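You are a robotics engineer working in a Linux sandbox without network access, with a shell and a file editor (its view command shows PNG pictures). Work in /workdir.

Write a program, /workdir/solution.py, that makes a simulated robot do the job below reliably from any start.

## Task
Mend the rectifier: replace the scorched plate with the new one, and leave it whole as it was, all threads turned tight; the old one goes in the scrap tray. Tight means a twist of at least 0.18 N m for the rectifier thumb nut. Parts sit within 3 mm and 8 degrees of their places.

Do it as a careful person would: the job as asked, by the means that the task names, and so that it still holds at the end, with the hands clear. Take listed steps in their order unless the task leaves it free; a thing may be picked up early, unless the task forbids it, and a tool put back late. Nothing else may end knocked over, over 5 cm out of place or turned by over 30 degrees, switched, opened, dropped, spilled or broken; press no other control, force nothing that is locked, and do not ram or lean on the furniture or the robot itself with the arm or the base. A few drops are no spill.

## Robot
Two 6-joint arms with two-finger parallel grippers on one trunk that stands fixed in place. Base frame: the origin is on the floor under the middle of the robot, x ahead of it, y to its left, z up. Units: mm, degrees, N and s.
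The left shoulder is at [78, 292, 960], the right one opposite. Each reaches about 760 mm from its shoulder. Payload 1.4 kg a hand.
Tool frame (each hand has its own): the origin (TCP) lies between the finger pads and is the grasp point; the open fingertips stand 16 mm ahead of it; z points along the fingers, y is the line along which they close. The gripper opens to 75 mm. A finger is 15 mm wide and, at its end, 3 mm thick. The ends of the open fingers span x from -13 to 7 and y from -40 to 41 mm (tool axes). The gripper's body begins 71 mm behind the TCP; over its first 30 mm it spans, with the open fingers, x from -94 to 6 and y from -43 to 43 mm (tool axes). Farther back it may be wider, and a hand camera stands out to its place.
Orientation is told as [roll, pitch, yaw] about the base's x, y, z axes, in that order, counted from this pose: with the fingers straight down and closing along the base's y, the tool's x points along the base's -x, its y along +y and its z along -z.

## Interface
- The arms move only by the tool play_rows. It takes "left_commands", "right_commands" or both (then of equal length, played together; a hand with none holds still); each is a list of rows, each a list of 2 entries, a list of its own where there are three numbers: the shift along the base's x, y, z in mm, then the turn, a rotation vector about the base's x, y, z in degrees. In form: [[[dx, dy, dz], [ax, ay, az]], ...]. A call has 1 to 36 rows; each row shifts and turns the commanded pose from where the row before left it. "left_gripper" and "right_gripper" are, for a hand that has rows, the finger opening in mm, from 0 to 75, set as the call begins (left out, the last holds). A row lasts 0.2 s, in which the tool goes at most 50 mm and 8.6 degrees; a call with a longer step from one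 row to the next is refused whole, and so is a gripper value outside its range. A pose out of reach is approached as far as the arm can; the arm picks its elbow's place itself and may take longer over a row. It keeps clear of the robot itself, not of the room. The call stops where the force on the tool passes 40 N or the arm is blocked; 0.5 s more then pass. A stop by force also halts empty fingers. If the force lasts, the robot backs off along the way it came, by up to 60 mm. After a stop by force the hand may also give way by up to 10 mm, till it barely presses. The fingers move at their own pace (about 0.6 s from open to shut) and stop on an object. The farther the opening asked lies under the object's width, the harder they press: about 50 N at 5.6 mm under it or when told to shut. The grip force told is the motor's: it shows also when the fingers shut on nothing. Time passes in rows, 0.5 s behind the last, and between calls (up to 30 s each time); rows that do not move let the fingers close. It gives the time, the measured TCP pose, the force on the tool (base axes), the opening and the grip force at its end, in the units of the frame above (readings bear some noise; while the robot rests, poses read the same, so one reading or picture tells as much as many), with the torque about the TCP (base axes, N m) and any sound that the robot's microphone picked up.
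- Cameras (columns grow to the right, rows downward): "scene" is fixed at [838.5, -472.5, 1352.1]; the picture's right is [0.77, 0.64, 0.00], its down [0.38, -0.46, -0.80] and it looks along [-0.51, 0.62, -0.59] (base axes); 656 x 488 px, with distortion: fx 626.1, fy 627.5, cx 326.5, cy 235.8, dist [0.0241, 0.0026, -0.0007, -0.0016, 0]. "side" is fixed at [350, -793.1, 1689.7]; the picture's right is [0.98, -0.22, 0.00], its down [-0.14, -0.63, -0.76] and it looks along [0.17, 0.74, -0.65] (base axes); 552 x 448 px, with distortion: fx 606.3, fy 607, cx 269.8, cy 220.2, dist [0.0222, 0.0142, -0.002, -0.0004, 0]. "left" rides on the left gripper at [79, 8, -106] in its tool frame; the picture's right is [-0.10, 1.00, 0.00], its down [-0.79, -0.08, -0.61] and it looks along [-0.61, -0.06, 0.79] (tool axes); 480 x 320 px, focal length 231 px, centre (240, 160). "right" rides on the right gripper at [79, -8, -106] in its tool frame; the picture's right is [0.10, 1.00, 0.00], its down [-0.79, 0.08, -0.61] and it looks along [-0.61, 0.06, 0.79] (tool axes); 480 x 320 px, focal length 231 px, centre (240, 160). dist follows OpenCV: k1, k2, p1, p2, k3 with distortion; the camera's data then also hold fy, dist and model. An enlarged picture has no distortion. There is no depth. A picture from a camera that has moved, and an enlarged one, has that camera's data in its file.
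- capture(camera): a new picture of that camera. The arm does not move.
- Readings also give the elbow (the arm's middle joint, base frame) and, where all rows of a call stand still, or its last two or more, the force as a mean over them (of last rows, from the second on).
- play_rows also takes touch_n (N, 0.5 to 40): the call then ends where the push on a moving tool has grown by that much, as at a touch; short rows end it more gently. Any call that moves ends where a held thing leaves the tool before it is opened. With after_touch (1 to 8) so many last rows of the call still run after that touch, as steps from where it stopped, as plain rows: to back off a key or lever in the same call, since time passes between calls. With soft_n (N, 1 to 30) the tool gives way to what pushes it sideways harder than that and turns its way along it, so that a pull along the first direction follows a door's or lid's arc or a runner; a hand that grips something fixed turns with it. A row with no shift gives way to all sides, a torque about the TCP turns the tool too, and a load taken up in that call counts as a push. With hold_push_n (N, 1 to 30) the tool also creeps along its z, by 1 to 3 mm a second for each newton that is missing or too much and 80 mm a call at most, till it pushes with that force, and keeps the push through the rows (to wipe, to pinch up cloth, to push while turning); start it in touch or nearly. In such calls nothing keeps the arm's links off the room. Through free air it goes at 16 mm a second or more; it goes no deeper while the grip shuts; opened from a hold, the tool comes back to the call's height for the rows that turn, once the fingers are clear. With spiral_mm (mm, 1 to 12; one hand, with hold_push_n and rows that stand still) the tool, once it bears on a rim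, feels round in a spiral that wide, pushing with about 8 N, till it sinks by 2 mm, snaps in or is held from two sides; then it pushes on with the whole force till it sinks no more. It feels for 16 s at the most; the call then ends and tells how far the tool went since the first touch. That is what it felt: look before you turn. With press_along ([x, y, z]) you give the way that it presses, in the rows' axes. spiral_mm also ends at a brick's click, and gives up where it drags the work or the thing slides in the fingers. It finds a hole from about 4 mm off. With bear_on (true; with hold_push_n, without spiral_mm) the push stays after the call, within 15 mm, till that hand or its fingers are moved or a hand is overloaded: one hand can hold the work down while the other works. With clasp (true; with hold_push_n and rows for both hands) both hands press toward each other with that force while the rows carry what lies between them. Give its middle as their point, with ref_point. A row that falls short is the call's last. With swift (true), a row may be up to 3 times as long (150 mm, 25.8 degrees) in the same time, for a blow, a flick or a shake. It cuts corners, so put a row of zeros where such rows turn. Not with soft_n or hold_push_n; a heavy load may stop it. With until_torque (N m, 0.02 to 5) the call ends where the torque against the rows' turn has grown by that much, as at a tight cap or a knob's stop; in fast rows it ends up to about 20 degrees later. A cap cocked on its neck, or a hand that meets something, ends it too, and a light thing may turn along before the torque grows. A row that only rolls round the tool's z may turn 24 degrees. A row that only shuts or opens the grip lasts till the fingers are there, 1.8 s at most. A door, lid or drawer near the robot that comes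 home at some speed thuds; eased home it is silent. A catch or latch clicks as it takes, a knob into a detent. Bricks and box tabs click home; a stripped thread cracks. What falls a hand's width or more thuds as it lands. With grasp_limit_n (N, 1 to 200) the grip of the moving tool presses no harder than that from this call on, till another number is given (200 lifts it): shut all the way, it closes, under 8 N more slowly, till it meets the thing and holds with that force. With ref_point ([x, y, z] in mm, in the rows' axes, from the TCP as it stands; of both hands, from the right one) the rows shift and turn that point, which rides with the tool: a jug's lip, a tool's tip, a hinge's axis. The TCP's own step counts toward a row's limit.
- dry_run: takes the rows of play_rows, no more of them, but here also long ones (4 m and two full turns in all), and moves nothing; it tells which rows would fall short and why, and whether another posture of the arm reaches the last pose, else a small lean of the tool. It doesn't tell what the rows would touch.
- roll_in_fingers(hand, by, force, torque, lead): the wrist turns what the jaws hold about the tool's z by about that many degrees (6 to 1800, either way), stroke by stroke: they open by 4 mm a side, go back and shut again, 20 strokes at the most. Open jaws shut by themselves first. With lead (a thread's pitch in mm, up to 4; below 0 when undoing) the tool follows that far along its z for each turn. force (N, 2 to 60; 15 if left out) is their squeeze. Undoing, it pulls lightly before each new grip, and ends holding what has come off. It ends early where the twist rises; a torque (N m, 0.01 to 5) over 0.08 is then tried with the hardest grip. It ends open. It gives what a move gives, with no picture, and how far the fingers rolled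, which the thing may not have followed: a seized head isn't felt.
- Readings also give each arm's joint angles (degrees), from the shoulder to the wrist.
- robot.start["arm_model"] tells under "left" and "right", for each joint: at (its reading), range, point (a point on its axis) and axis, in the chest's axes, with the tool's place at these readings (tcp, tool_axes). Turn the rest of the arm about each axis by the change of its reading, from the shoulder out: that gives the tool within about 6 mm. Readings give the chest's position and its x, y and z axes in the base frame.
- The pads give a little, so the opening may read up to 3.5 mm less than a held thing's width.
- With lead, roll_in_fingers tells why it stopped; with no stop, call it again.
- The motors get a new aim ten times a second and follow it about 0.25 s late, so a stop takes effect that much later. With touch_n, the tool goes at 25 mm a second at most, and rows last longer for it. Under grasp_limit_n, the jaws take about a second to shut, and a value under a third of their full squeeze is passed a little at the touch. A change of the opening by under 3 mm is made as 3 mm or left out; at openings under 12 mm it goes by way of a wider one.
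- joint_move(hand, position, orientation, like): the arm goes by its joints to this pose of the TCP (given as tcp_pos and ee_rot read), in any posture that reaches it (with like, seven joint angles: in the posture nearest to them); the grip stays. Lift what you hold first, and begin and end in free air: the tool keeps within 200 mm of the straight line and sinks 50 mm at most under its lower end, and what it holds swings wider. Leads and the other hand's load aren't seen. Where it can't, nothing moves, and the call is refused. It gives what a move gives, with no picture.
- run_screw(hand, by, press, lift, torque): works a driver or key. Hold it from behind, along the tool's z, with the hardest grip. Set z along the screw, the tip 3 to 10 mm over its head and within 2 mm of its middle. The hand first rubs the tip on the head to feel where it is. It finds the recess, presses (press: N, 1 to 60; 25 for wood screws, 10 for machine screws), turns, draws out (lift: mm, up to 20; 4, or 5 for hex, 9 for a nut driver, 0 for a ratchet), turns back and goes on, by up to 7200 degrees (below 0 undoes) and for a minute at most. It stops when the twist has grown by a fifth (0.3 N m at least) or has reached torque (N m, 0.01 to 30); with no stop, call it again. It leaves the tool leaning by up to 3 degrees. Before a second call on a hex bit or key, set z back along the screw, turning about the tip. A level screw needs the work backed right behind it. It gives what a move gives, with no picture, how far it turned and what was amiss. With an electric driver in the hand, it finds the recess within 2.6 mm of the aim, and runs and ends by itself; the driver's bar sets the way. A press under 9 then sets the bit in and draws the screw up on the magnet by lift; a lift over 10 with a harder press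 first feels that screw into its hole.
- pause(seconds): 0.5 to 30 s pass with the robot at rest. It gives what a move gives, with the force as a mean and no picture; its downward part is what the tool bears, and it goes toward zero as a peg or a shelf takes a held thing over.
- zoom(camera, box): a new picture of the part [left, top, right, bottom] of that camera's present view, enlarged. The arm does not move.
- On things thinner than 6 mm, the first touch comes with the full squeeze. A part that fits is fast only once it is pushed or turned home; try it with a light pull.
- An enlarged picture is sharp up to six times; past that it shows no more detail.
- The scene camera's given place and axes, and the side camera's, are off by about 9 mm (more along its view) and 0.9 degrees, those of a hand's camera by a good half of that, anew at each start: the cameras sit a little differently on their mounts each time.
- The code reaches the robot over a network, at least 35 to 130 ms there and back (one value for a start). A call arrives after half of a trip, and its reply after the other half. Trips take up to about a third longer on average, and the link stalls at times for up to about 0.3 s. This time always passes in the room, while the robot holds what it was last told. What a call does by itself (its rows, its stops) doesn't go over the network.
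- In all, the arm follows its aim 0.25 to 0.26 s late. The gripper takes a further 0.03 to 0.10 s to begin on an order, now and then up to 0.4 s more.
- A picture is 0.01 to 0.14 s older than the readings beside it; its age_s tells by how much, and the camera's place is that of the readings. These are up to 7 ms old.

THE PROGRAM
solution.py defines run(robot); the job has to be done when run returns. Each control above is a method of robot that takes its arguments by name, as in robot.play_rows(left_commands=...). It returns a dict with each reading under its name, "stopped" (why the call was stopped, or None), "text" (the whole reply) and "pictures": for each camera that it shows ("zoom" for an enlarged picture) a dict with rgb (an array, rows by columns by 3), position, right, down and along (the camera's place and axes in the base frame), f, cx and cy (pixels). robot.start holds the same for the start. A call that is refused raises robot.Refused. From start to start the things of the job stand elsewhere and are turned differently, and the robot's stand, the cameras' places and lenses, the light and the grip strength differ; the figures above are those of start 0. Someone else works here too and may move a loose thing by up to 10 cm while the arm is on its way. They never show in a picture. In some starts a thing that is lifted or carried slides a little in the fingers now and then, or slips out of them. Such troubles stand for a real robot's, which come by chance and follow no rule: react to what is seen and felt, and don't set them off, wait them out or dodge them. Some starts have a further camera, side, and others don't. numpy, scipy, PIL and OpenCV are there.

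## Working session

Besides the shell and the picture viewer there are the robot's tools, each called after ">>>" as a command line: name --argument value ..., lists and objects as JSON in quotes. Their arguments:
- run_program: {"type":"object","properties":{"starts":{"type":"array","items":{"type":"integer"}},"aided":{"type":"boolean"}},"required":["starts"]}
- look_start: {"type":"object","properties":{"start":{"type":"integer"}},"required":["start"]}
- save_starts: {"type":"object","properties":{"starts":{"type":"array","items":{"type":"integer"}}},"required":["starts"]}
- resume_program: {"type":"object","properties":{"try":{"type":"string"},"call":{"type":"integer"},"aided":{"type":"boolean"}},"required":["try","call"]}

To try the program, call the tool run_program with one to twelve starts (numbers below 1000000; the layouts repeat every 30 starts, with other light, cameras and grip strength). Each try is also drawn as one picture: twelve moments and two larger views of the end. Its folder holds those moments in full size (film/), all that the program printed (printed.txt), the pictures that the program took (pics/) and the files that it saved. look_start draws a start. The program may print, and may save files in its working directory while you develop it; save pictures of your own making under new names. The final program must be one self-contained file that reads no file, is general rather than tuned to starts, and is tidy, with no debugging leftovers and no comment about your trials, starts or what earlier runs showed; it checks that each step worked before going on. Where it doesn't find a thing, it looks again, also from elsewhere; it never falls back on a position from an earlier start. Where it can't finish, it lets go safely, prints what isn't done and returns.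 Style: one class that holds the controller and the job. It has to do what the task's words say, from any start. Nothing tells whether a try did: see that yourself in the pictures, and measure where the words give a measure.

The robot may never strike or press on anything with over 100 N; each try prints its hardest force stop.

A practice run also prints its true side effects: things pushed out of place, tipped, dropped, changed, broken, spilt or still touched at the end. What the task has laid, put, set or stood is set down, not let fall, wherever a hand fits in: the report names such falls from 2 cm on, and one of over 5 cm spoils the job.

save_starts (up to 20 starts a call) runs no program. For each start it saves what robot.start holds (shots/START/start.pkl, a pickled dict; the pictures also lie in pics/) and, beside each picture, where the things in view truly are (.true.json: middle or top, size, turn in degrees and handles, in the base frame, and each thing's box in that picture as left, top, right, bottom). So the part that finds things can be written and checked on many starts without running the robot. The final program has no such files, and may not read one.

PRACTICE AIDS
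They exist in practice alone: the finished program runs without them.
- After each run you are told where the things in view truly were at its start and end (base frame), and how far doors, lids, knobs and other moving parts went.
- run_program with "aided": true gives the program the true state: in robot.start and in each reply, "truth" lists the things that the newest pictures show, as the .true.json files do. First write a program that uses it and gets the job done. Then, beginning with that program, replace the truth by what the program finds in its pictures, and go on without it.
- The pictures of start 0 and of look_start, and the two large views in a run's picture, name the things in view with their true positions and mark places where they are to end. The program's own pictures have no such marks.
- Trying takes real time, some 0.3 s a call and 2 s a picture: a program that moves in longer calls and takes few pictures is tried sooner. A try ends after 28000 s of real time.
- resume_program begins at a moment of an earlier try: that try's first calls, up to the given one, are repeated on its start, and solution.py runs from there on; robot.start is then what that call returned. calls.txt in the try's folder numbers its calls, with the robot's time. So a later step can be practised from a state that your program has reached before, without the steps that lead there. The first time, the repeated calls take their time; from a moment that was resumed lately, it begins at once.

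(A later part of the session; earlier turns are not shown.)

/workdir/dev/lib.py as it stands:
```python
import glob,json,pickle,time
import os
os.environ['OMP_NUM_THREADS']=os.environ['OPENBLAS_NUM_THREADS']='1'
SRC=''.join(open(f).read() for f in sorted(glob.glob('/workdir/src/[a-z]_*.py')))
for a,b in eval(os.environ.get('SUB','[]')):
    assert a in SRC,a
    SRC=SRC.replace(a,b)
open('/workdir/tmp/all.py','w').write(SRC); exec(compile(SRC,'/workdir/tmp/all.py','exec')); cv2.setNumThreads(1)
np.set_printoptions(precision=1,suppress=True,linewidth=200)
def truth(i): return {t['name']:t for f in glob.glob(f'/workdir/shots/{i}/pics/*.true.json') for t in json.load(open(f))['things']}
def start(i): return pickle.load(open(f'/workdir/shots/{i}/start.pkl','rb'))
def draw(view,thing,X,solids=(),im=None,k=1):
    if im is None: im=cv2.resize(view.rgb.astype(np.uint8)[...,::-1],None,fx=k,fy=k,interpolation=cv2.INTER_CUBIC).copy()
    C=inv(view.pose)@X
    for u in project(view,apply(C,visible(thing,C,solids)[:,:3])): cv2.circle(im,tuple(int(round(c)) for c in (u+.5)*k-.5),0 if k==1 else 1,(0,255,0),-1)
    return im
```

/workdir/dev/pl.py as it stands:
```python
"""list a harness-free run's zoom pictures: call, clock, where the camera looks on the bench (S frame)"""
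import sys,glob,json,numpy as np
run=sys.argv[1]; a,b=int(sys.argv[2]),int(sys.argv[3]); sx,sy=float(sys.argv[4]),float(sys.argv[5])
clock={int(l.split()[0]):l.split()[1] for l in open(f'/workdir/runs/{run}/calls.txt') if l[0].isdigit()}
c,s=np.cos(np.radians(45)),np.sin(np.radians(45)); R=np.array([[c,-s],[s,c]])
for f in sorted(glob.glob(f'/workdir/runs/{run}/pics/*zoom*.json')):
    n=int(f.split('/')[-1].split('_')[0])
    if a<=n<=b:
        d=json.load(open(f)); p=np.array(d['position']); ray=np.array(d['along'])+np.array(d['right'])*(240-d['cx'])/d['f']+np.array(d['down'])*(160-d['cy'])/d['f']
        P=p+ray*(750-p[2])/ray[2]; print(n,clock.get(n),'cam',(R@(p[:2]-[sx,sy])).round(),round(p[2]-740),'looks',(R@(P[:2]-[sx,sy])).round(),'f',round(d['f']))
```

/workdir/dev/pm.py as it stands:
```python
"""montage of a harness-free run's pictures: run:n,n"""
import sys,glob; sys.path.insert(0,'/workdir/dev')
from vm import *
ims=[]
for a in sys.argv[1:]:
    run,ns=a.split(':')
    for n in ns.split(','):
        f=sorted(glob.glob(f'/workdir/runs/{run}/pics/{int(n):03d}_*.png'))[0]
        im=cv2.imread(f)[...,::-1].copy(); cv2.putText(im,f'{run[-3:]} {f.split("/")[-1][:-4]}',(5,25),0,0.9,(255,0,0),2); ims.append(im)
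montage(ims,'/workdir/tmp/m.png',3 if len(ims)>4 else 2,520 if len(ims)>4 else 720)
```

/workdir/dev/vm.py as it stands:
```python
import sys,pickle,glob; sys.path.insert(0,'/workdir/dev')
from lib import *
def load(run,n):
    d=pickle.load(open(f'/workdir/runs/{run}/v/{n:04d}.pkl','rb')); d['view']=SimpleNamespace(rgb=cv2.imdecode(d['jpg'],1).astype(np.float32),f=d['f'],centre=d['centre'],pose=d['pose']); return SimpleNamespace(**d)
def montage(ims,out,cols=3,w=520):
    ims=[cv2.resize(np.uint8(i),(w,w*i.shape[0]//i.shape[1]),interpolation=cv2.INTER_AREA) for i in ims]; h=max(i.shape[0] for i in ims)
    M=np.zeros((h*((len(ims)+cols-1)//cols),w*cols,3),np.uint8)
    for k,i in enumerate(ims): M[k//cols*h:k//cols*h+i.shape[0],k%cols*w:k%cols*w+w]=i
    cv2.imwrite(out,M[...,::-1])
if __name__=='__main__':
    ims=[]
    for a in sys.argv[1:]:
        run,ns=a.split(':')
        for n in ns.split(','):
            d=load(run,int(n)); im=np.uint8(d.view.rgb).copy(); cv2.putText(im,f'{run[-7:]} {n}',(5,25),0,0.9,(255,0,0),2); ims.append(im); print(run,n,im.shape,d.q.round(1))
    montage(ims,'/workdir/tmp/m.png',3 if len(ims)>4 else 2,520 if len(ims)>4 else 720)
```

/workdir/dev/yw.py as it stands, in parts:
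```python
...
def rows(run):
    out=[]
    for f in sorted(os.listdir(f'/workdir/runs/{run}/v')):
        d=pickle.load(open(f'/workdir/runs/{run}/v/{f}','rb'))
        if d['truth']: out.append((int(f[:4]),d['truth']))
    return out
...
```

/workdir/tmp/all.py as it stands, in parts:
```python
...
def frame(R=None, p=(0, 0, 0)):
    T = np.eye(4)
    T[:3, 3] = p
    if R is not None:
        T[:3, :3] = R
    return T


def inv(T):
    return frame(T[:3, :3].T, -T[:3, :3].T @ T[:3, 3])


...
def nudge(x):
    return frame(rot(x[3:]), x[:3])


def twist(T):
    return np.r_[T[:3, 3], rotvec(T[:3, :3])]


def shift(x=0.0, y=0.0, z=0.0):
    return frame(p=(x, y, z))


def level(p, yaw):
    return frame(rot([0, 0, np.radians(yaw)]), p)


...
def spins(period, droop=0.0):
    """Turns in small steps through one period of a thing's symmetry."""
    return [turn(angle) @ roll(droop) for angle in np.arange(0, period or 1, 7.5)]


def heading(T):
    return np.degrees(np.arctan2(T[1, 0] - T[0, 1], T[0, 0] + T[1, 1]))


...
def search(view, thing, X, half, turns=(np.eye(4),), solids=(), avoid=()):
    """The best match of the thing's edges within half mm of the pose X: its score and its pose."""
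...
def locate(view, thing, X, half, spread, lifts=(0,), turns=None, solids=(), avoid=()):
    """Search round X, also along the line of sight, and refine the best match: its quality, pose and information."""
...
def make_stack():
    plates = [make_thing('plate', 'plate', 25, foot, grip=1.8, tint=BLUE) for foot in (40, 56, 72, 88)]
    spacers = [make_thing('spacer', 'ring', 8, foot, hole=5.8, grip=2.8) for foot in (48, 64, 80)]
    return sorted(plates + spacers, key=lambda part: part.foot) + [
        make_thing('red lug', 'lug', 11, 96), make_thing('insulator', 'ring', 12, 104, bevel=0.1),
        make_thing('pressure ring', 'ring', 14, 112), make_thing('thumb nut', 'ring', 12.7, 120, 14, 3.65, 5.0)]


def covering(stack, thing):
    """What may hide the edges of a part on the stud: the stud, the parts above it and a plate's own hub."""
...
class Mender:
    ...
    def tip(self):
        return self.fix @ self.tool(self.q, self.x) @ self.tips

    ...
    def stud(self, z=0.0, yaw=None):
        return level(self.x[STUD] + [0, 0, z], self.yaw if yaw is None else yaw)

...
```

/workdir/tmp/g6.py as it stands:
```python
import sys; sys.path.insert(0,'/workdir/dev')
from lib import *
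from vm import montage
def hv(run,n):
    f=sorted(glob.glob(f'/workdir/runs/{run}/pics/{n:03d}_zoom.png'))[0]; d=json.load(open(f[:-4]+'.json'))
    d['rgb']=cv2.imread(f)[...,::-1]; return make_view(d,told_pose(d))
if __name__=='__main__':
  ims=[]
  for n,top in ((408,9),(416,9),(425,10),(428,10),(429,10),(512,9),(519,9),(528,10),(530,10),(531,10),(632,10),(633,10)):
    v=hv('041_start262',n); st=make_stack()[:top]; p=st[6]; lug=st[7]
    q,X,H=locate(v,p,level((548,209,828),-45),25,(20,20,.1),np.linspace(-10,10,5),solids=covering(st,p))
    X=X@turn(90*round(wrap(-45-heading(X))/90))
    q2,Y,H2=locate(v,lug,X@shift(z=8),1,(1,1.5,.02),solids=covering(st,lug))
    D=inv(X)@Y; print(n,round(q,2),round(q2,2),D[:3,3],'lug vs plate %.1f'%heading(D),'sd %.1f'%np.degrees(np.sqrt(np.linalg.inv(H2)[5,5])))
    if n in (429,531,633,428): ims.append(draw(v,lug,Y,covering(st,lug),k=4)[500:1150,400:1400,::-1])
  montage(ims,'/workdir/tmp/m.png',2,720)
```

```bash
cd /workdir && python dev/pl.py 041_start260 130 235 477 209 | awk '{printf "%s | ", $0} NR%2==0{print ""}' | cut -c1-200; echo; echo; python dev/pl.py 041_start265 270 360 442 103 | awk '{printf "%s | ", $0} NR%2==0{print ""}' | cut -c1-200
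```

```text
139 350.0 cam [-108.  -89.] 120 looks [ -9. -96.] f 771 | 142 358.7 cam [-99. -46.] 242 looks [61. 36.] f 597 | 
144 360.4 cam [-100.  -47.] 218 looks [81. 44.] f 561 | 152 384.6 cam [-51. -81.] 114 looks [ 49. -90.] f 740 | 
154 387.2 cam [-98. -46.] 240 looks [62. 38.] f 597 | 156 392.1 cam [-99. -48.] 208 looks [88. 49.] f 544 | 
165 407.1 cam [-146.  -90.] 117 looks [-49. -98.] f 804 | 167 410.7 cam [-109.    0.] 243 looks [72.  7.] f 617 | 
170 419.9 cam [-107.  -21.] 205 looks [105.  27.] f 529 | 177 435.0 cam [-192.  -91.] 122 looks [-95. -89.] f 487 | 
180 444.9 cam [-109.   12.] 242 looks [71. -3.] f 617 | 182 445.5 cam [-109.   14.] 195 looks [117.  -9.] f 514 | 
190 462.8 cam [-255.  -84.] 121 looks [-156.  -95.] f 561 | 192 468.5 cam [-101.  -44.] 244 looks [43. 26.] f 638 | 
193 468.6 cam [-101.  -44.] 244 looks [40. 23.] f 638 | 195 471.9 cam [-105.  -47.] 252 looks [51. 28.] f 544 | 
197 476.1 cam [-105.  -48.] 248 looks [38. 24.] f 661 | 199 479.9 cam [-105.  -48.] 192 looks [71. 37.] f 544 | 
208 500.5 cam [ -69. -136.] 122 looks [  34. -144.] f 925 | 210 504.0 cam [-112.    9.] 245 looks [48. -2.] f 638 | 
213 509.5 cam [-108.   13.] 178 looks [99. -8.] f 500 | 218 520.1 cam [ 31. -60.] 140 looks [205.  -4.] f 298 | 
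219 522.1 cam [ 31. -60.] 140 looks [246.   8.] f 561 | 223 526.6 cam [ 30. -61.] 133 looks [165. -13.] f 487 | 
226 535.1 cam [-258.    8.] 128 looks [-139.   -3.] f 463 | 231 544.5 cam [-112.   14.] 239 looks [35. -0.] f 685 | 
232 545.4 cam [-112.   14.] 239 looks [178. -15.] f 561 | 


270 613.7 cam [-116.    4.] 177 looks [119.  -9.] f 544 | 272 616.5 cam [-91. -85.] 114 looks [ 26. -92.] f 740 | 
280 632.5 cam [-104.  -56.] 241 looks [66. 23.] f 685 | 281 633.5 cam [-104.  -56.] 241 looks [192.  90.] f 1088 | 
292 657.9 cam [-101.  -53.] 183 looks [98. 45.] f 544 | 294 662.3 cam [-141.  -99.] 113 looks [ -24. -106.] f 487 | 
300 675.8 cam [-115.    4.] 239 looks [74. -9.] f 661 | 301 675.9 cam [-115.    4.] 239 looks [211. -11.] f 597 | 
309 692.0 cam [-112.    5.] 193 looks [140. -10.] f 529 | 312 697.7 cam [-200.  -90.] 111 looks [ -91. -131.] f 451 | 
318 705.8 cam [-115.   -9.] 242 looks [92.  0.] f 638 | 319 711.1 cam [-115.   -9.] 242 looks [225. -26.] f 529 | 
327 723.1 cam [-111.   -9.] 199 looks [127.   6.] f 544 | 330 729.3 cam [-229.  -85.] 111 looks [-113.  -91.] f 661 | 
335 740.8 cam [-102.  -55.] 242 looks [83. 34.] f 638 | 336 740.9 cam [-102.  -55.] 242 looks [201.  93.] f 881 | 
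344 753.6 cam [-103.  -53.] 205 looks [111.  51.] f 561 | 346 758.2 cam [-223.  -63.] 111 looks [-128. -135.] f 638 | 
353 767.7 cam [-103.  -53.] 238 looks [85. 37.] f 638 | 354 771.2 cam [-103.  -52.] 238 looks [184.  89.] f 841 | 
```

```bash
cd /workdir && python dev/pl.py 041_start265 355 400 442 103 | cut -c1-100; python dev/pl.py 041_start265 40 200 442 103 | cut -c1-100 | awk '{printf "%s | ", $0} NR%2==0{print ""}'; python dev/pm.py 041_start260:192,193,195,197 && echo ok
```

```text
361 792.4 cam [-101.  -52.] 219 looks [95. 44.] f 578
363 795.2 cam [-155.   -8.] 243 looks [123.   3.] f 771
364 797.4 cam [-155.   -8.] 243 looks [79.  0.] f 617
366 805.8 cam [-265.  -50.] 112 looks [-152.  -81.] f 661
374 832.0 cam [-157.   -9.] 242 looks [127.   4.] f 771
375 837.6 cam [-157.   -9.] 242 looks [81. -1.] f 617
377 845.6 cam [-268.  -53.] 112 looks [-152.  -82.] f 661
383 866.4 cam [-103.  -54.] 244 looks [83. 34.] f 638
384 866.5 cam [-103.  -54.] 244 looks [185.  88.] f 881
390 882.7 cam [-100.  -54.] 239 looks [84. 35.] f 638
391 884.7 cam [-100.  -54.] 239 looks [181.  88.] f 881
399 900.4 cam [-101.  -52.] 234 looks [88. 35.] f 617
40 74.4 cam [-241.  -72.] 248 looks [ 121. -138.] f 529 | 41 80.6 cam [-241.  -72.] 248 looks [ -2. 162.] f 500 | 
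42 80.7 cam [-241.  -72.] 248 looks [  28. -128.] f 349 | 43 86.2 cam [-241.  -72.] 248 looks [-4. 88.] f 319 | 
46 90.1 cam [-184.   18.] 246 looks [69. 83.] f 330 | 47 92.0 cam [-184.   18.] 246 looks [ 86. -36.] f 349 | 
48 93.8 cam [-184.   18.] 246 looks [116. 109.] f 514 | 49 95.3 cam [-184.   18.] 246 looks [179. -46.] f 529 | 
52 101.3 cam [ 29. -71.] 141 looks [174. -60.] f 336 | 55 106.6 cam [-240.  -74.] 248 looks [57. 16.] f 514 | 
56 107.8 cam [-240.  -74.] 248 looks [  7. -12.] f 336 | 57 111.5 cam [-240.  -74.] 248 looks [ 123. -139.] f 529 | 
58 111.6 cam [-240.  -74.] 248 looks [ -3. 162.] f 500 | 60 114.3 cam [-240.  -74.] 248 looks [  28. -132.] f 349 | 
61 115.6 cam [-240.  -74.] 248 looks [-4. 84.] f 319 | 64 124.0 cam [-186.   19.] 246 looks [63. 81.] f 336 | 
65 124.1 cam [-186.   19.] 246 looks [ 83. -35.] f 349 | 66 128.8 cam [-186.   19.] 246 looks [116. 112.] f 514 | 
67 128.9 cam [-186.   19.] 246 looks [182. -45.] f 529 | 69 132.5 cam [-186.   19.] 246 looks [ 53. 182.] f 319 | 
70 135.1 cam [-186.   19.] 246 looks [ 58. 262.] f 500 | 73 137.5 cam [-107.  -31.] 245 looks [144.  30.] f 330 | 
74 141.9 cam [-107.  -30.] 245 looks [129. 129.] f 319 | 75 141.9 cam [-107.  -30.] 245 looks [160. -86.] f 349 | 
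76 145.8 cam [-107.  -30.] 245 looks [195.  60.] f 514 | 77 145.8 cam [-107.  -30.] 245 looks [134. 207.] f 500 | 
79 153.2 cam [-107.  -30.] 245 looks [259. -96.] f 529 | 82 165.4 cam [-294.  -88.] 274 looks [-36.  -9.] f 500 | 
84 173.4 cam [-275.  -64.] 147 looks [-131.   -3.] f 487 | 87 182.6 cam [-291.  -95.] 242 looks [ 105. -123.] f 231 | 
89 190.6 cam [-203.  -96.] 239 looks [ 182. -123.] f 231 | 91 198.5 cam [-113.  -97.] 241 looks [ 276. -124.] f 231 | 
94 207.7 cam [-118.    2.] 237 looks [98. -7.] f 638 | 96 215.7 cam [-77.  86.] 234 looks [ 68. -73.] f 638 | 
107 248.0 cam [-76.  85.] 212 looks [ 80. -88.] f 578 | 116 271.7 cam [-77.  85.] 213 looks [ 81. -86.] f 578 | 
125 294.3 cam [-77.  84.] 215 looks [ 79. -85.] f 578 | 140 333.6 cam [-76.  86.] 216 looks [ 77. -85.] f 597 | 
156 365.5 cam [-78.  86.] 217 looks [ 78. -83.] f 597 | 169 396.5 cam [-258.  -50.] 114 looks [-156.  -82.] f 804 | 
172 404.0 cam [-104.  -52.] 238 looks [87. 35.] f 638 | 174 409.3 cam [-104.  -53.] 213 looks [103.  47.] f 578 | 
184 432.3 cam [-217.  -63.] 111 looks [-130. -136.] f 771 | 186 437.1 cam [-101.  -53.] 239 looks [82. 36.] f 638 | 
188 441.6 cam [-101.  -53.] 207 looks [106.  51.] f 561 | 196 457.0 cam [-218.  -84.] 112 looks [-115.  -92.] f 804 | 
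198 461.5 cam [-116.  -10.] 236 looks [94.  4.] f 617 | 200 467.8 cam [-115.  -21.] 197 looks [133.  21.] f 544 | 
ok
```

View /workdir/tmp/m.png

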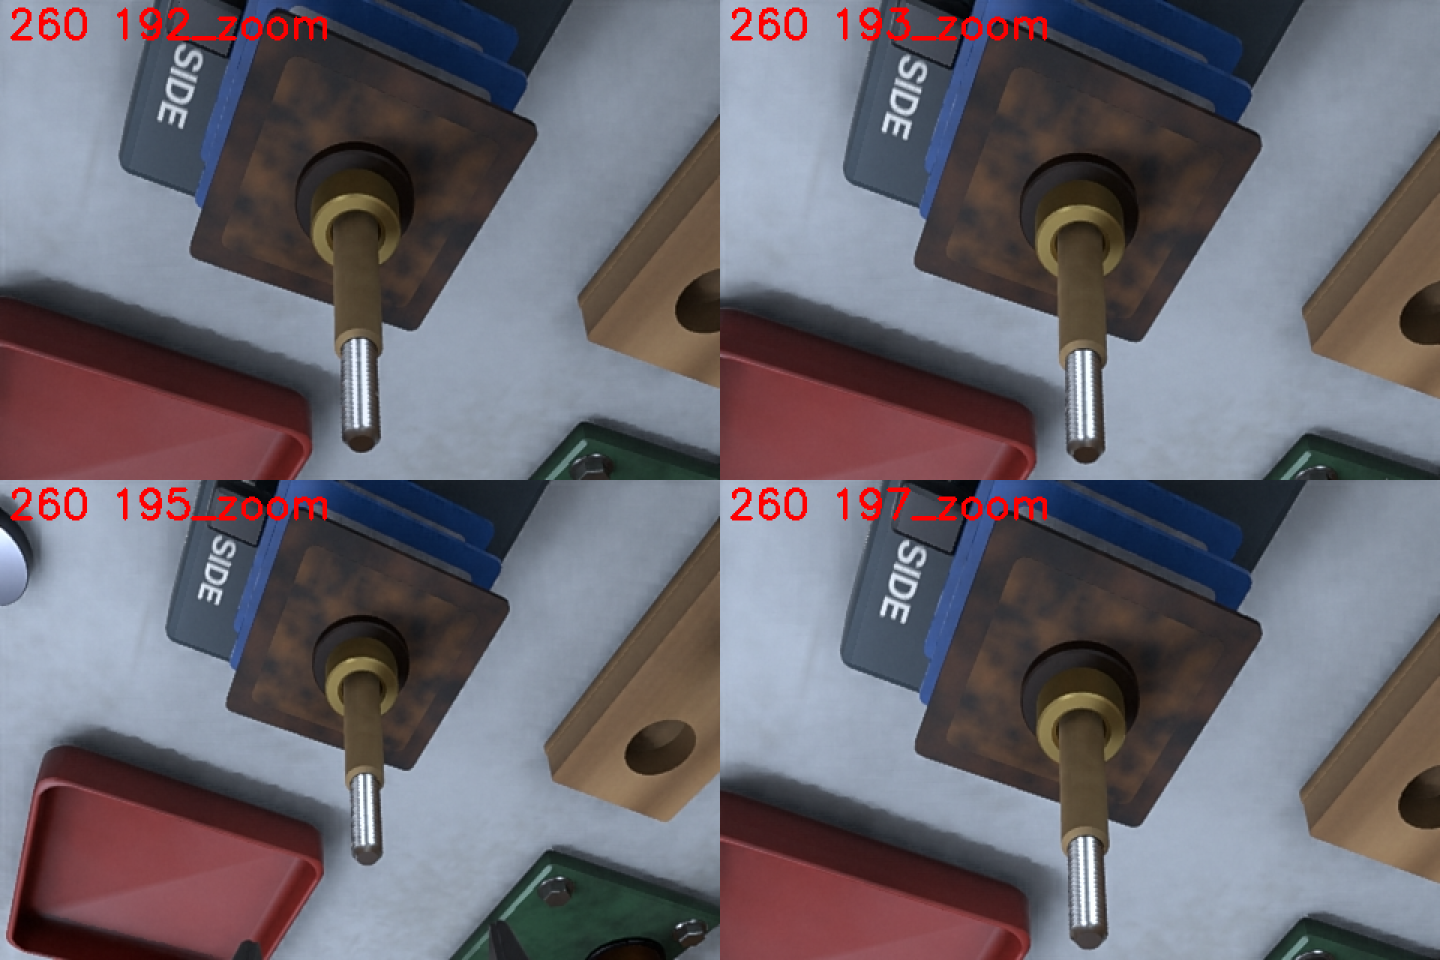

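```bash
cd /workdir && cat > tmp/g9.py <<'E'
import sys; sys.path.insert(0,'/workdir/dev'); sys.path.insert(0,'/workdir/tmp')
from lib import *
from g6 import hv
from vm import montage
rng=np.random.default_rng(0); ims=[]
for n in (192,193,195,197):
    v=hv('041_start260',n); st=make_stack()[:6]; p=st[4]; p.tint=None; sp=st[5]
    q,X,H=locate(v,p,level((477,209,812),-45),25,(20,20,.1),np.linspace(-10,10,5),solids=covering(st,p))
    print(n,round(q,2),X[:3,3],heading(X),'tilt',np.degrees(twist(X)[3:5]))
    for k in range(5):
        G=X@nudge(np.r_[rng.normal(0,1.,3),rng.normal(0,.01,3)])
        q,Y,H=locate(v,p,G,4,(20,20,.1),np.linspace(-1.6,1.6,5),solids=covering(st,p))
        R=[locate(v,sp,frame(X[:3,:3],Y[:3,3])@shift(z=z),1,(.7,3,.03),turns=spins(0),solids=covering(st,sp))[:2] for z in (8,11)]
        print('   plate',round(q,2),(inv(X)@Y)[:3,3],np.degrees(twist(inv(X)@Y)[3:]),' spacer',[(round(a,2),(inv(Y)@b)[:3,3]) for a,b in R])
    im=draw(v,p,Y,covering(st,p),k=3); im=draw(v,sp,R[0][1],covering(st,sp),im=im,k=3); ims.append(im[...,::-1])
montage(ims[:2]+[hv('041_start265',n).rgb for n in (55,56,82,84)],'/workdir/tmp/m.png',2,800)
E
python tmp/g9.py
```

```text
192 0.87 [466.5 217.3 821. ] -48.15208162919941 tilt [1.1 1.8]
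   plate 0.87 [-0. -0.  0.] [-0.  0.  0.]  spacer [(np.float64(0.53), array([1.2, 0.5, 8.1])), (np.float64(0.56), array([ 0.2,  0.1, 10.9]))]
   plate 0.87 [-0. -0.  0.] [-0.  0. -0.]  spacer [(np.float64(0.53), array([1.2, 0.5, 8. ])), (np.float64(0.56), array([ 0.2,  0.1, 10.9]))]
   plate 0.87 [-0. -0.  0.] [-0.  0. -0.]  spacer [(np.float64(0.52), array([1.2, 0.5, 8. ])), (np.float64(0.56), array([ 0.2,  0.1, 10.9]))]
   plate 0.87 [-0. -0.  0.] [-0.  0. -0.]  spacer [(np.float64(0.52), array([1.2, 0.5, 8.1])), (np.float64(0.56), array([ 0.2,  0.1, 10.9]))]
   plate 0.87 [-0. -0.  0.] [-0.  0. -0.]  spacer [(np.float64(0.53), array([1.2, 0.5, 8.1])), (np.float64(0.56), array([ 0.2,  0.1, 10.9]))]
193 0.86 [466.6 217.3 820.8] -48.19199218234849 tilt [1.  1.8]
   plate 0.86 [-0. -0.  0.] [-0.  0. -0.]  spacer [(np.float64(0.54), array([1.2, 0.5, 8.1])), (np.float64(0.52), array([ 0.2,  0.1, 10.9]))]
   plate 0.86 [-0. -0.  0.] [-0.  0. -0.]  spacer [(np.float64(0.54), array([1.2, 0.5, 8.1])), (np.float64(0.52), array([ 0.2,  0.1, 10.9]))]
   plate 0.86 [-0. -0.  0.] [-0.  0.  0.]  spacer [(np.float64(0.54), array([1.2, 0.5, 8.1])), (np.float64(0.53), array([ 0.2,  0.1, 10.9]))]
   plate 0.86 [-0. -0.  0.] [-0.  0. -0.]  spacer [(np.float64(0.54), array([1.2, 0.5, 8.1])), (np.float64(0.52), array([ 0.2,  0.1, 10.9]))]
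   plate 0.86 [-0. -0.  0.] [-0.  0. -0.]  spacer [(np.float64(0.54), array([1.2, 0.5, 8.1])), (np.float64(0.52), array([ 0.2,  0.1, 10.9]))]
195 0.87 [466.1 217.7 821.2] -48.112395504572014 tilt [1.1 2. ]
   plate 0.87 [-0.  -0.   0.1] [-0.  0. -0.]  spacer [(np.float64(0.58), array([1.4, 0.6, 7.7])), (np.float64(0.53), array([-0. , -0.1,  9.7]))]
   plate 0.87 [-0. -0.  0.] [-0.  0. -0.]  spacer [(np.float64(0.58), array([1.4, 0.6, 7.7])), (np.float64(0.53), array([-0. , -0.1,  9.7]))]
   plate 0.87 [-0. -0.  0.] [-0.  0. -0.]  spacer [(np.float64(0.58), array([1.4, 0.6, 7.7])), (np.float64(0.53), array([-0. , -0.1,  9.7]))]
   plate 0.87 [-0. -0.  0.] [-0.  0. -0.]  spacer [(np.float64(0.58), array([1.4, 0.6, 7.7])), (np.float64(0.53), array([-0. , -0.1,  9.7]))]
   plate 0.87 [-0. -0.  0.] [-0.  0. -0.]  spacer [(np.float64(0.58), array([1.4, 0.6, 7.7])), (np.float64(0.53), array([-0. , -0.1,  9.7]))]
197 0.87 [466.2 217.7 820.9] -48.1876025600564 tilt [1.2 1.8]
   plate 0.87 [-0. -0.  0.] [-0.  0. -0.]  spacer [(np.float64(0.52), array([1.1, 0.5, 8.1])), (np.float64(0.54), array([ 0.1,  0.1, 11. ]))]
   plate 0.87 [-0. -0.  0.] [-0.  0. -0.]  spacer [(np.float64(0.52), array([1.1, 0.5, 8.2])), (np.float64(0.54), array([ 0.1,  0.1, 11. ]))]
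   plate 0.87 [-0. -0.  0.] [-0.  0. -0.]  spacer [(np.float64(0.52), array([1.1, 0.5, 8.1])), (np.float64(0.54), array([ 0.1,  0.1, 11. ]))]
   plate 0.87 [-0. -0.  0.] [-0.  0. -0.]  spacer [(np.float64(0.52), array([1.1, 0.5, 8.2])), (np.float64(0.55), array([ 0.1,  0.1, 11. ]))]
   plate 0.87 [-0.  -0.   0.1] [-0.  0.  0.]  spacer [(np.float64(0.52), array([1.1, 0.5, 8.2])), (np.float64(0.54), array([ 0.1,  0.1, 11. ]))]
```

View /workdir/tmp/m.png

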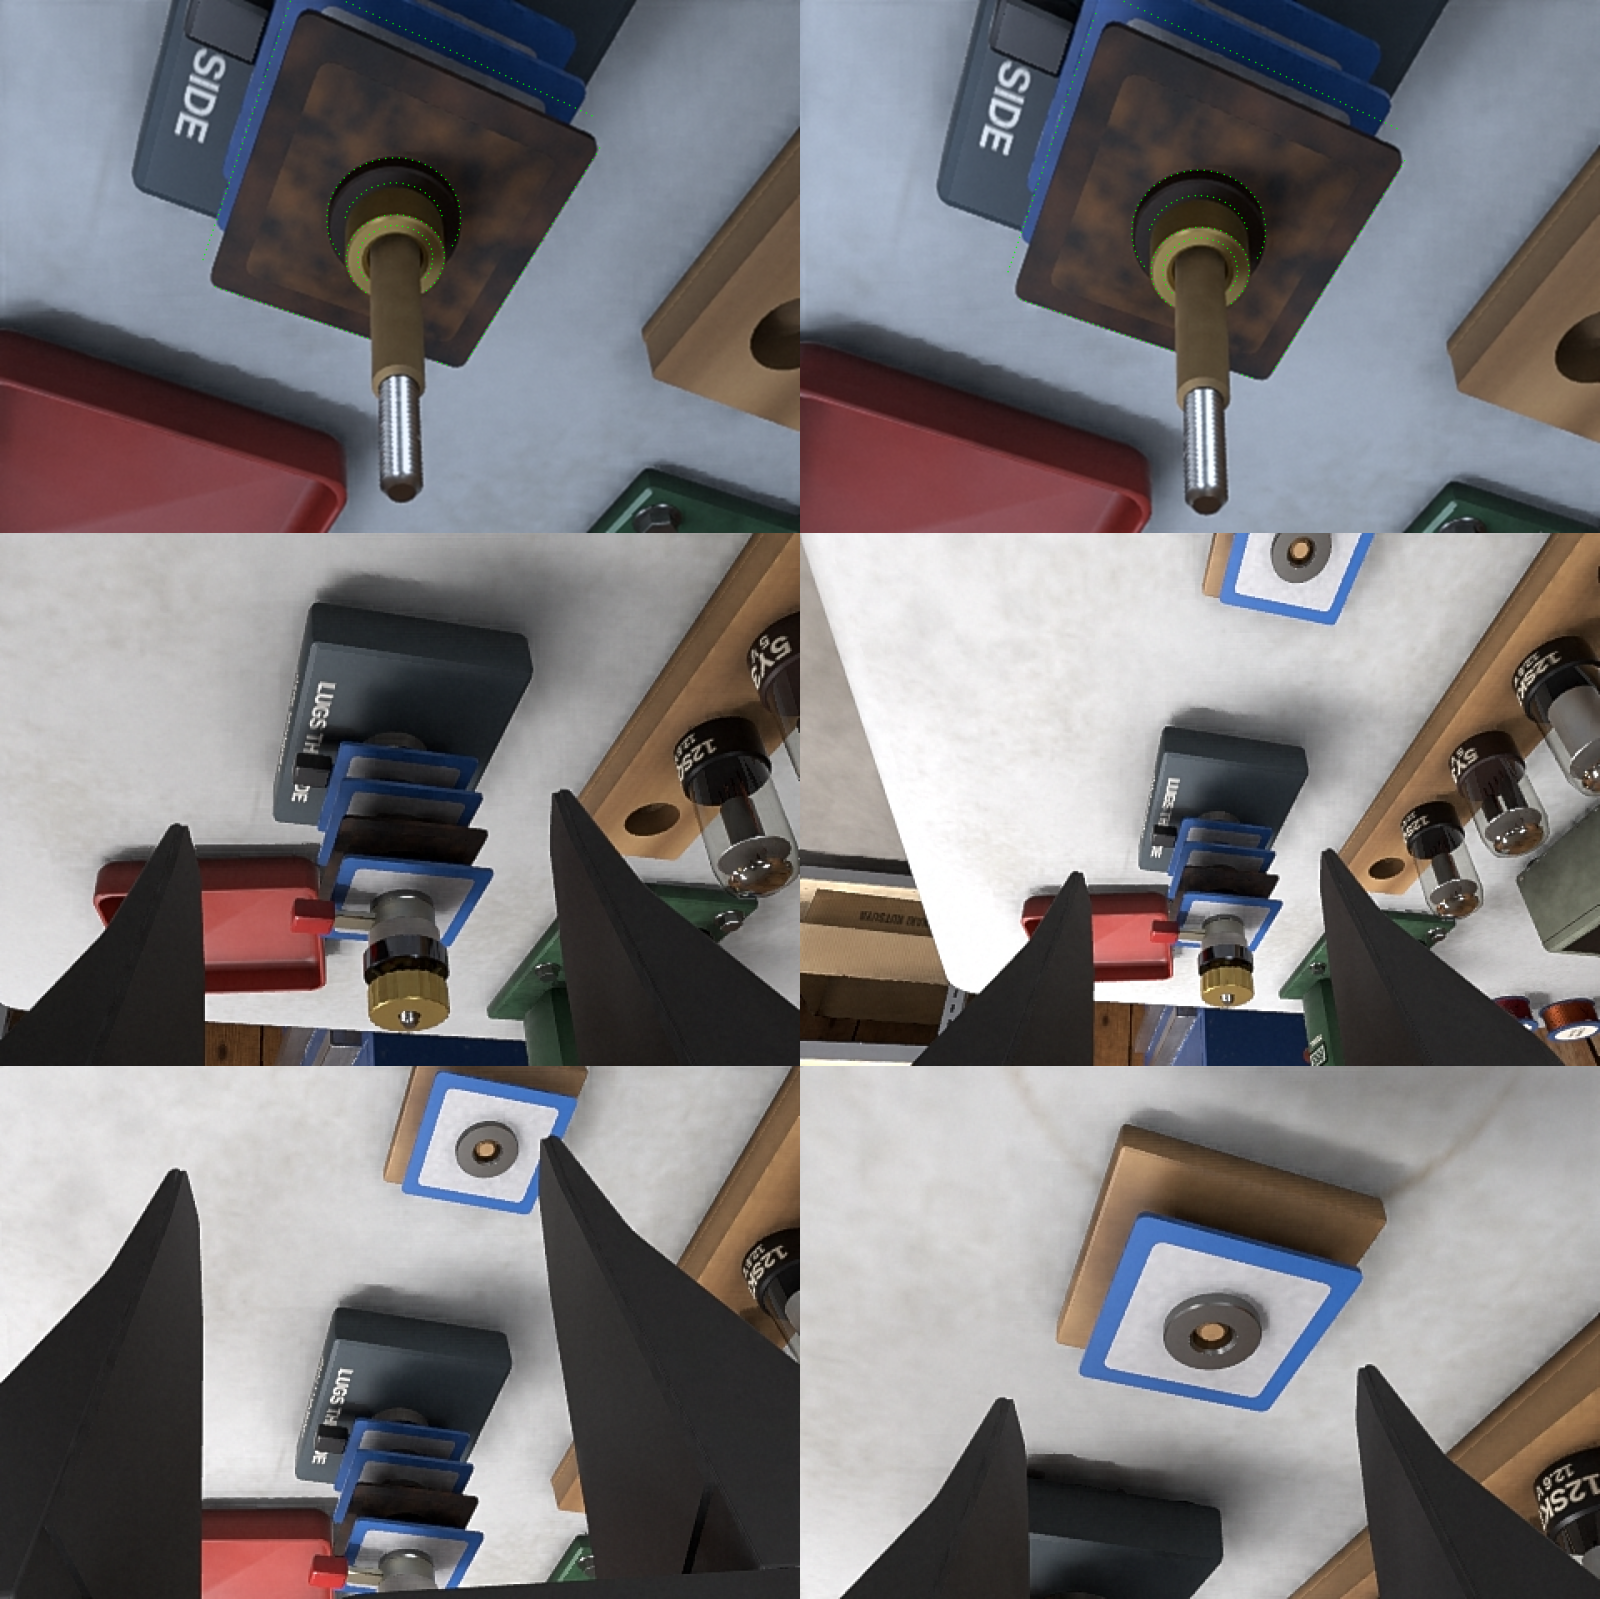

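```bash
cd /workdir && cat > tmp/g10.py <<'E'
import sys; sys.path.insert(0,'/workdir/dev'); sys.path.insert(0,'/workdir/tmp')
from lib import *
from vm import load
import re
rng=np.random.default_rng(0); rows=[]
for run in sorted(glob.glob('runs/03[28]_*')+glob.glob('runs/040_*')):
    if '244' in run or not os.path.isdir(run+'/v'): continue
    L=[l for l in open(run+'/printed.txt') if re.search(r' stack \[.* None q=',l)]
    if not L: continue
    k0=int(L[0].split()[0]); G0=load(run[5:],k0); out=[]
    for j,l in enumerate(L[:4]):
        d=load(run[5:],int(l.split()[0])); st=make_stack()[:len(d.stack)]; p=st[4]; p.tint=None
        if len(st)>6: continue
        R=[]
        for dz in (0,0,3,-3):
            G=d.stud@shift(z=72+dz)@nudge(np.r_[rng.normal(0,1,3),rng.normal(0,.005,3)])
            q,X,H=locate(d.view,p,G,4,(20,20,.1),np.linspace(-1.6,1.6,5),solids=covering(st,p)); R.append(np.r_[(inv(G0.stud@shift(z=72))@X)[:3,3],q])
        R=np.array(R); rows.append((j,R)); out.append('%s~%.1f q%.2f'%(np.median(R[:,:3],0),np.ptp(R[:,:3],axis=0).max(),R[:,3].min()))
    if len(sys.argv)>1: print(run[14:],' | '.join(out),flush=True)
for j in range(4):
    A=np.vstack([R for k,R in rows if k==j]); S=np.array([np.ptp(R[:,:3],axis=0).max() for k,R in rows if k==j])
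    print(j,len(A),'mean',A[:,:3].mean(0),'sd',A[:,:3].std(0),'max',abs(A[:,:3]).max(0),'q min/med %.2f %.2f'%(A[:,3].min(),np.median(A[:,3])),'spread>1.5:',(S>1.5).sum(),'of',len(S))
E
(timeout 280 python tmp/g10.py v > tmp/g10a.txt &
sleep 3; SUB='[("n, 22, 0.1)","n, 22, 0.1 if thing.tint else 1)")]' timeout 280 python tmp/g10.py v > tmp/g10b.txt; wait); cat tmp/g10a.txt; tail -4 tmp/g10b.txt
```

```text
120 [-2.  1.  1.]~0.0 q0.85 | [-3.  -0.8  1.2]~0.0 q0.85 | [ 0.9 -1.1  0.3]~0.0 q0.92 | [ 1.2 -1.9  0.5]~0.0 q0.79
122 [-4.4 -1.5  4.9]~0.0 q0.86 | [-1.5 -0.7 -0.9]~2.6 q0.73 | [ 0.4 -0.1 -2.3]~0.0 q0.92 | [ 0.4 -0.9 -1.7]~0.5 q0.78
124 [-1.   0.8  0.7]~0.0 q0.88 | [-2.5 -1.   1.3]~2.2 q0.71 | [-0.2 -0.5  0. ]~0.0 q0.92 | [ 0.3 -0.5  0.4]~4.0 q0.66
128 [-1.4 -1.2  1.3]~0.1 q0.84 | [-2.6 -1.   0.8]~0.0 q0.86 | [-0.3 -1.  -1. ]~0.0 q0.93 | [ 1.  -1.7 -0.4]~0.0 q0.81
132 [-0.7  0.5  0.2]~0.0 q0.89 | [-2.7 -0.5  0.3]~0.0 q0.87 | [ 0.5 -0.5  0.4]~0.0 q0.92 | [ 1.1 -1.   0.5]~0.0 q0.79
136 [-4.6 -1.4  5.8]~0.0 q0.86 | [-2.2 -1.7  0. ]~1.5 q0.72 | [ 0.3 -0.3 -2.3]~0.0 q0.93 | [ 0.3 -0.8 -1.7]~0.0 q0.84
137 [-0.4  1.1  0.5]~2.0 q0.83 | [-2.6 -1.   1.4]~0.0 q0.88 | [ 0.4  0.1 -0.1]~0.0 q0.93 | [0.4 0.  0.7]~0.0 q0.81
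143 [-1.4  0.6  0.6]~0.4 q0.88 | [-2.8 -0.4  1.3]~0.0 q0.87 | [-0.6  0.4 -0.3]~0.0 q0.92 | [-0.  -0.   1.2]~0.0 q0.76
145 [-0.8  0.6  0.8]~2.2 q0.85 | [-2.3 -1.   1.4]~0.0 q0.87 | [-0.1  0.6 -0.1]~0.0 q0.94 | [ 0.9 -0.4  0.4]~0.0 q0.82
147 [-5.2 -1.8  5.6]~0.0 q0.88 | [-2.5 -1.5  0.1]~1.9 q0.71 | [-0.  -0.2 -2.3]~0.0 q0.94 | [ 0.6 -1.  -2. ]~0.0 q0.83
149 [-4.2 -3.2  5.5]~0.0 q0.84 | [-2.2 -2.6  0.4]~2.7 q0.67 | [-0.  -0.4 -2. ]~0.0 q0.93 | [ 1.1 -0.8 -0.8]~0.0 q0.80
156 [-4.6 -2.5  5.3]~0.0 q0.86 | [-2.4 -3.   1.2]~4.4 q0.83 | [-0.8  0.6 -1.3]~0.0 q0.93 | [-0.3  0.3 -0.8]~0.0 q0.77
163 [-1.4  0.4  0.6]~0.0 q0.90 | [-2.6 -0.8  1.5]~0.0 q0.88 | [ 0.4  0.3 -0.2]~0.0 q0.90 | [ 1.  -0.1  0.1]~0.0 q0.81
172 [-3.1 -0.6  2.9]~0.0 q0.85 | [-3.2 -1.   2. ]~0.0 q0.84 | [ 1.4 -0.5  0.5]~0.0 q0.90 | [ 1.6 -0.7  0.3]~0.0 q0.82
174 [-4.5 -1.   5. ]~4.5 q0.84 | [-3.3 -1.3  1.8]~2.7 q0.71 | [-0.8  0.6 -1.1]~0.0 q0.93 | [-0.1  0.6 -1.3]~0.0 q0.81
178 [-1.   0.7 -0.1]~0.1 q0.89 | [-2.8 -1.4  1.8]~0.0 q0.84 | [-0.   0.1 -0.5]~0.0 q0.91 | [ 0.9 -0.6 -0.3]~0.0 q0.78
180 [-4.7 -1.1  4.7]~4.0 q0.84 | [-3.4 -0.7  0.7]~3.8 q0.81 | [-0.8  0.2 -1.2]~3.2 q0.67 | [-0.1 -0.4 -1.7]~0.0 q0.83
187 [-3.1 -3.6  4. ]~0.0 q0.81 | [-3.8 -3.8  3.2]~6.1 q0.80 | [-2.  -3.5  0.5]~2.6 q0.70 | [-0.8 -0.9 -2.8]~0.0 q0.89
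190 [-5.5 -2.2  6.2]~0.0 q0.81 | [-2.3 -2.6  1.2]~3.4 q0.75 | [-0.4 -1.1 -2. ]~0.0 q0.90 | [-0.2 -1.1 -1.3]~0.0 q0.76
192 [-0.5 -0.3  1.1]~0.0 q0.87 | [-2.  -1.4  2. ]~0.0 q0.72 | [-0.8 -0.3 -1.4]~0.0 q0.91 | [ 0.3  0.  -1. ]~0.0 q0.79
180 [-0.3  1.2 -0.7]~0.0 q0.85 | [-0.5  0.8 -1.7]~4.8 q0.71 | [-0.7  0.2 -1.3]~3.7 q0.65 | [-0.  -0.4 -1.6]~0.0 q0.84
187 [ 1.6 -1.4 -1.5]~1.2 q0.82 | [ 0.2 -1.6 -2.3]~2.4 q0.78 | [ 1.2 -1.9 -2.1]~4.9 q0.71 | [-0.7 -0.9 -2.8]~0.0 q0.89
190 [ 0.4  0.9 -0.8]~2.1 q0.81 | [ 1.  -0.9 -1.4]~2.8 q0.71 | [-0.3 -1.1 -2. ]~0.0 q0.90 | [ 0.6 -1.1 -1.5]~0.0 q0.81
192 [ 1.2  0.1 -0.1]~0.0 q0.85 | [ 1.   0.1 -0.1]~0.0 q0.75 | [-0.6 -0.3 -1.5]~0.0 q0.91 | [ 0.4  0.  -1.1]~0.0 q0.81
```

```bash
cd /workdir && cat tmp/g10b.txt; ps aux --sort=-%cpu | head -4 | cut -c1-150
```

```text
120 [ 0.   1.7 -1. ]~0.0 q0.87 | [-0.   0.6 -1.2]~0.0 q0.90 | [ 0.9 -1.1  0.2]~0.0 q0.91 | [ 1.3 -1.9  0.5]~0.0 q0.82
122 [ 0.5  1.1 -1.1]~0.0 q0.83 | [ 0.9  0.4 -2.7]~4.9 q0.71 | [ 0.4 -0.1 -2.3]~0.0 q0.90 | [ 0.7 -0.9 -1.8]~0.0 q0.80
124 [ 0.6  1.3 -0.7]~0.0 q0.86 | [ 0.2  0.5 -0.9]~4.9 q0.74 | [-0.1 -0.5 -0. ]~0.0 q0.93 | [ 0.3 -0.5  0.4]~3.9 q0.64
128 [ 0.3 -0.6 -0.4]~0.0 q0.83 | [ 0.3  0.4 -1.6]~0.0 q0.88 | [-0.2 -1.  -1.1]~0.0 q0.93 | [ 1.1 -1.7 -0.4]~0.0 q0.81
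132 [ 0.4  0.9 -0.8]~0.7 q0.85 | [ 0.3  1.  -2.1]~0.0 q0.89 | [ 0.6 -0.5  0.3]~0.0 q0.92 | [ 1.2 -1.   0.4]~0.0 q0.80
136 [ 1.1  1.4 -0.8]~0.0 q0.84 | [ 0.6 -0.2 -2.3]~4.5 q0.74 | [ 0.8 -0.4 -2.5]~0.0 q0.85 | [ 0.4 -0.8 -1.7]~0.0 q0.85
137 [ 1.4  1.6 -0.9]~0.0 q0.85 | [ 0.3  0.5 -1. ]~0.0 q0.90 | [ 0.5  0.1 -0.2]~0.5 q0.86 | [0.5 0.  0.7]~0.0 q0.83
143 [ 0.   1.2 -0.9]~0.0 q0.89 | [ 0.3  1.3 -1.2]~0.0 q0.87 | [-0.6  0.3 -0.3]~0.0 q0.92 | [ 0.6 -0.   0.5]~0.7 q0.73
145 [-0.4  1.  -0.1]~1.2 q0.84 | [ 0.4  0.5 -1. ]~0.0 q0.88 | [ 0.   0.6 -0.1]~0.4 q0.87 | [ 0.9 -0.4  0.3]~0.0 q0.82
147 [ 0.4  1.1 -0.9]~1.9 q0.82 | [ 0.5 -0.  -2.3]~5.0 q0.72 | [ 0.1 -0.2 -2.3]~0.0 q0.94 | [ 0.7 -1.  -2. ]~0.0 q0.85
149 [ 2.  -0.3 -1.3]~0.0 q0.85 | [ 1.  -0.9 -2.2]~5.3 q0.72 | [ 0.5 -0.4 -2.2]~0.0 q0.87 | [ 1.1 -0.8 -0.8]~0.0 q0.82
156 [ 1.   0.3 -1.3]~0.0 q0.83 | [ 0.8 -1.3 -1.6]~9.3 q0.74 | [-0.8  0.6 -1.4]~0.0 q0.90 | [ 0.5  0.3 -1. ]~0.0 q0.82
163 [-0.4  0.7 -0.3]~0.0 q0.88 | [ 0.1  0.5 -0.6]~0.0 q0.89 | [ 0.5  0.3 -0.2]~0.0 q0.91 | [ 1.1 -0.1  0.1]~0.0 q0.83
172 [ 0.7  1.2 -0.8]~0.9 q0.82 | [ 0.4  0.9 -0.4]~0.0 q0.83 | [ 1.5 -0.5  0.4]~0.0 q0.90 | [ 1.6 -0.7  0.3]~0.0 q0.84
174 [ 0.7  1.6 -1.3]~1.7 q0.84 | [ 0.   0.5 -1.1]~4.0 q0.74 | [-0.4  0.6 -1.3]~0.0 q0.86 | [-0.   0.6 -1.3]~0.0 q0.83
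178 [ 0.3  1.1 -1.2]~0.0 q0.87 | [ 0.6  0.4 -0.9]~0.0 q0.88 | [ 0.1  0.1 -0.6]~0.0 q0.91 | [ 1.1 -0.6 -0.4]~0.0 q0.82
180 [-0.3  1.2 -0.7]~0.0 q0.85 | [-0.5  0.8 -1.7]~4.8 q0.71 | [-0.7  0.2 -1.3]~3.7 q0.65 | [-0.  -0.4 -1.6]~0.0 q0.84
187 [ 1.6 -1.4 -1.5]~1.2 q0.82 | [ 0.2 -1.6 -2.3]~2.4 q0.78 | [ 1.2 -1.9 -2.1]~4.9 q0.71 | [-0.7 -0.9 -2.8]~0.0 q0.89
190 [ 0.4  0.9 -0.8]~2.1 q0.81 | [ 1.  -0.9 -1.4]~2.8 q0.71 | [-0.3 -1.1 -2. ]~0.0 q0.90 | [ 0.6 -1.1 -1.5]~0.0 q0.81
192 [ 1.2  0.1 -0.1]~0.0 q0.85 | [ 1.   0.1 -0.1]~0.0 q0.75 | [-0.6 -0.3 -1.5]~0.0 q0.91 | [ 0.4  0.  -1.1]~0.0 q0.81
USER       PID %CPU %MEM    VSZ   RSS TTY      STAT START   TIME COMMAND
root         1  0.6  0.3  67528 14596 ?        S<Ll Dec24   8:08 /process_api --firecracker-init --addr 0.0.0.0:2024 --max-ws-buffer-size 32768 --bloc
root     13305  0.4  0.0      0     0 ?        I    08:49   0:03 [kdamond.0]
```

```bash
cd /workdir && cat > tmp/g11.py <<'E'
import sys; sys.path.insert(0,'/workdir/dev'); sys.path.insert(0,'/workdir/tmp')
from lib import *
from vm import load
import re
res={}
for run in sorted(glob.glob('runs/038_*')+glob.glob('runs/040_*')):
    if '244' in run: continue
    L=open(run+'/printed.txt').read().split('\n'); R=run[5:]
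    i0=next((i for i,l in enumerate(L) if 'scrap scorched plate' in l and 'bring' not in l),None)
    if i0 is None: continue
    p=make_stack()[4]; p.tint=None
    l=next(l for l in L[i0:] if ' load ' in l); d=load(R,int(l.split()[0])); G=d.tip@d.held
    q,X,_=locate(d.view,p,G,7,(8,2.5,.04,.02),(-3,0,3),spins(0)); res.setdefault('load',[]).append(np.r_[100*q,(inv(G)@X)[:3,3]])
    l=next(l for l in L[i0:] if 'bench scorched' in l); d=load(R,int(l.split()[0])); G=d.X@shift(z=-5)
    q,X,_=locate(d.view,p,G,30,(20,4,.02),(-6,0,6)); res.setdefault('tray',[]).append(np.r_[100*q,(inv(G)@X)[:3,3]])
    l=next(l for l in L if 'see_on_stud view scorched' in l); d=load(R,int(l.split()[0])); st=make_stack()[:5]; st[4]=p
    P=locate(d.view,p,d.stud@shift(z=72),4,(20,20,.1),(0,),turns=spins(0),solids=covering(st,p))[1]
    q,X,_=locate(d.view,p,P,1,(.7,3,.03),turns=spins(0),solids=covering(st,p)); res.setdefault('stud',[]).append(np.r_[100*q,(inv(P)@X)[:3,3]])
    def spacer(d,P,top):
        st=make_stack()[:6]; sp=st[5]; P=level(P[:3,3],heading(P)); best=np.zeros(4)
        for z in np.arange(8,top,3.):
            q,X,_=locate(d.view,sp,P@shift(z=z),1,(.7,3,.03),turns=spins(0),solids=covering(st,sp)); D=(inv(P)@X)[:3,3]
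            if np.hypot(*D[:2])<3 and D[2]>5 and 100*q>best[0]: best=np.r_[100*q,D]
        return best
    if len(sys.argv)>1:
        res.setdefault('no spacer',[]).append(spacer(d,P,65))
        l=next(l for l in L if re.search(r' stack \[.* None q=',l)); d=load(R,int(l.split()[0])); st=make_stack()[:6]; st[4]=p
        P=locate(d.view,p,d.stud@shift(z=72),4,(20,20,.1),(-1.6,0,1.6),turns=spins(0),solids=covering(st,p))[1]
        res.setdefault('spacer',[]).append(spacer(d,P,20))
for k,v in res.items():
    v=np.array(v); print(k,'q',np.sort(v[:,0]).round().astype(int),'mean',v[:,1:].mean(0),'sd',v[:,1:].std(0))
E
(timeout 400 python tmp/g11.py > tmp/g11a.txt &
sleep 3; SUB='[("n, 22, 0.1)","n, 22, 0.1 if thing.tint else 1)")]' timeout 400 python tmp/g11.py s > tmp/g11b.txt; wait); cat tmp/g11a.txt; echo; cat tmp/g11b.txt
```

```text
load q [65 67 72 72 72 73 73 73 74 74 75 76 77 77 78 80 81 84 85 86 89 89] mean [-0.1 -0.2  1.3] sd [0.7 0.1 0.4]
tray q [73 80 80 81 81 82 83 83 83 83 83 84 84 84 84 84 84 85 85 85 85 92] mean [-0.  -0.2  1.6] sd [2.5 1.6 0.9]
stud q [89 89 89 90 90 90 90 90 90 91 91 92 92 92 92 93 93 93 93 93 93 94] mean [-0.  0.  0.] sd [0. 0. 0.]

load q [72 74 75 76 76 76 77 78 78 78 79 79 79 80 82 83 84 85 86 86 89 91] mean [ 0.2 -0.2  1.2] sd [0.5 0.1 0.3]
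tray q [75 77 77 78 80 81 82 82 83 83 84 85 85 85 86 86 86 86 86 86 87 88] mean [ 0.7 -0.2  1.4] sd [2.3 1.6 0.9]
stud q [82 83 84 86 86 86 89 89 90 90 90 90 90 90 91 91 91 91 91 91 92 93] mean [-0.  0.  0.] sd [0. 0. 0.]
no spacer q [24 27 34 34 37 37 39 39 39 39 40 41 41 41 41 41 41 42 42 42 43 44] mean [-1.3 -1.2  7.3] sd [0.5 0.7 7.4]
spacer q [54 54 55 57 57 58 59 59 60 60 61 61 61 61 62 62 62 63 63 64 65 66] mean [-0.3 -0.1  8.4] sd [0.6 0.4 1. ]
```

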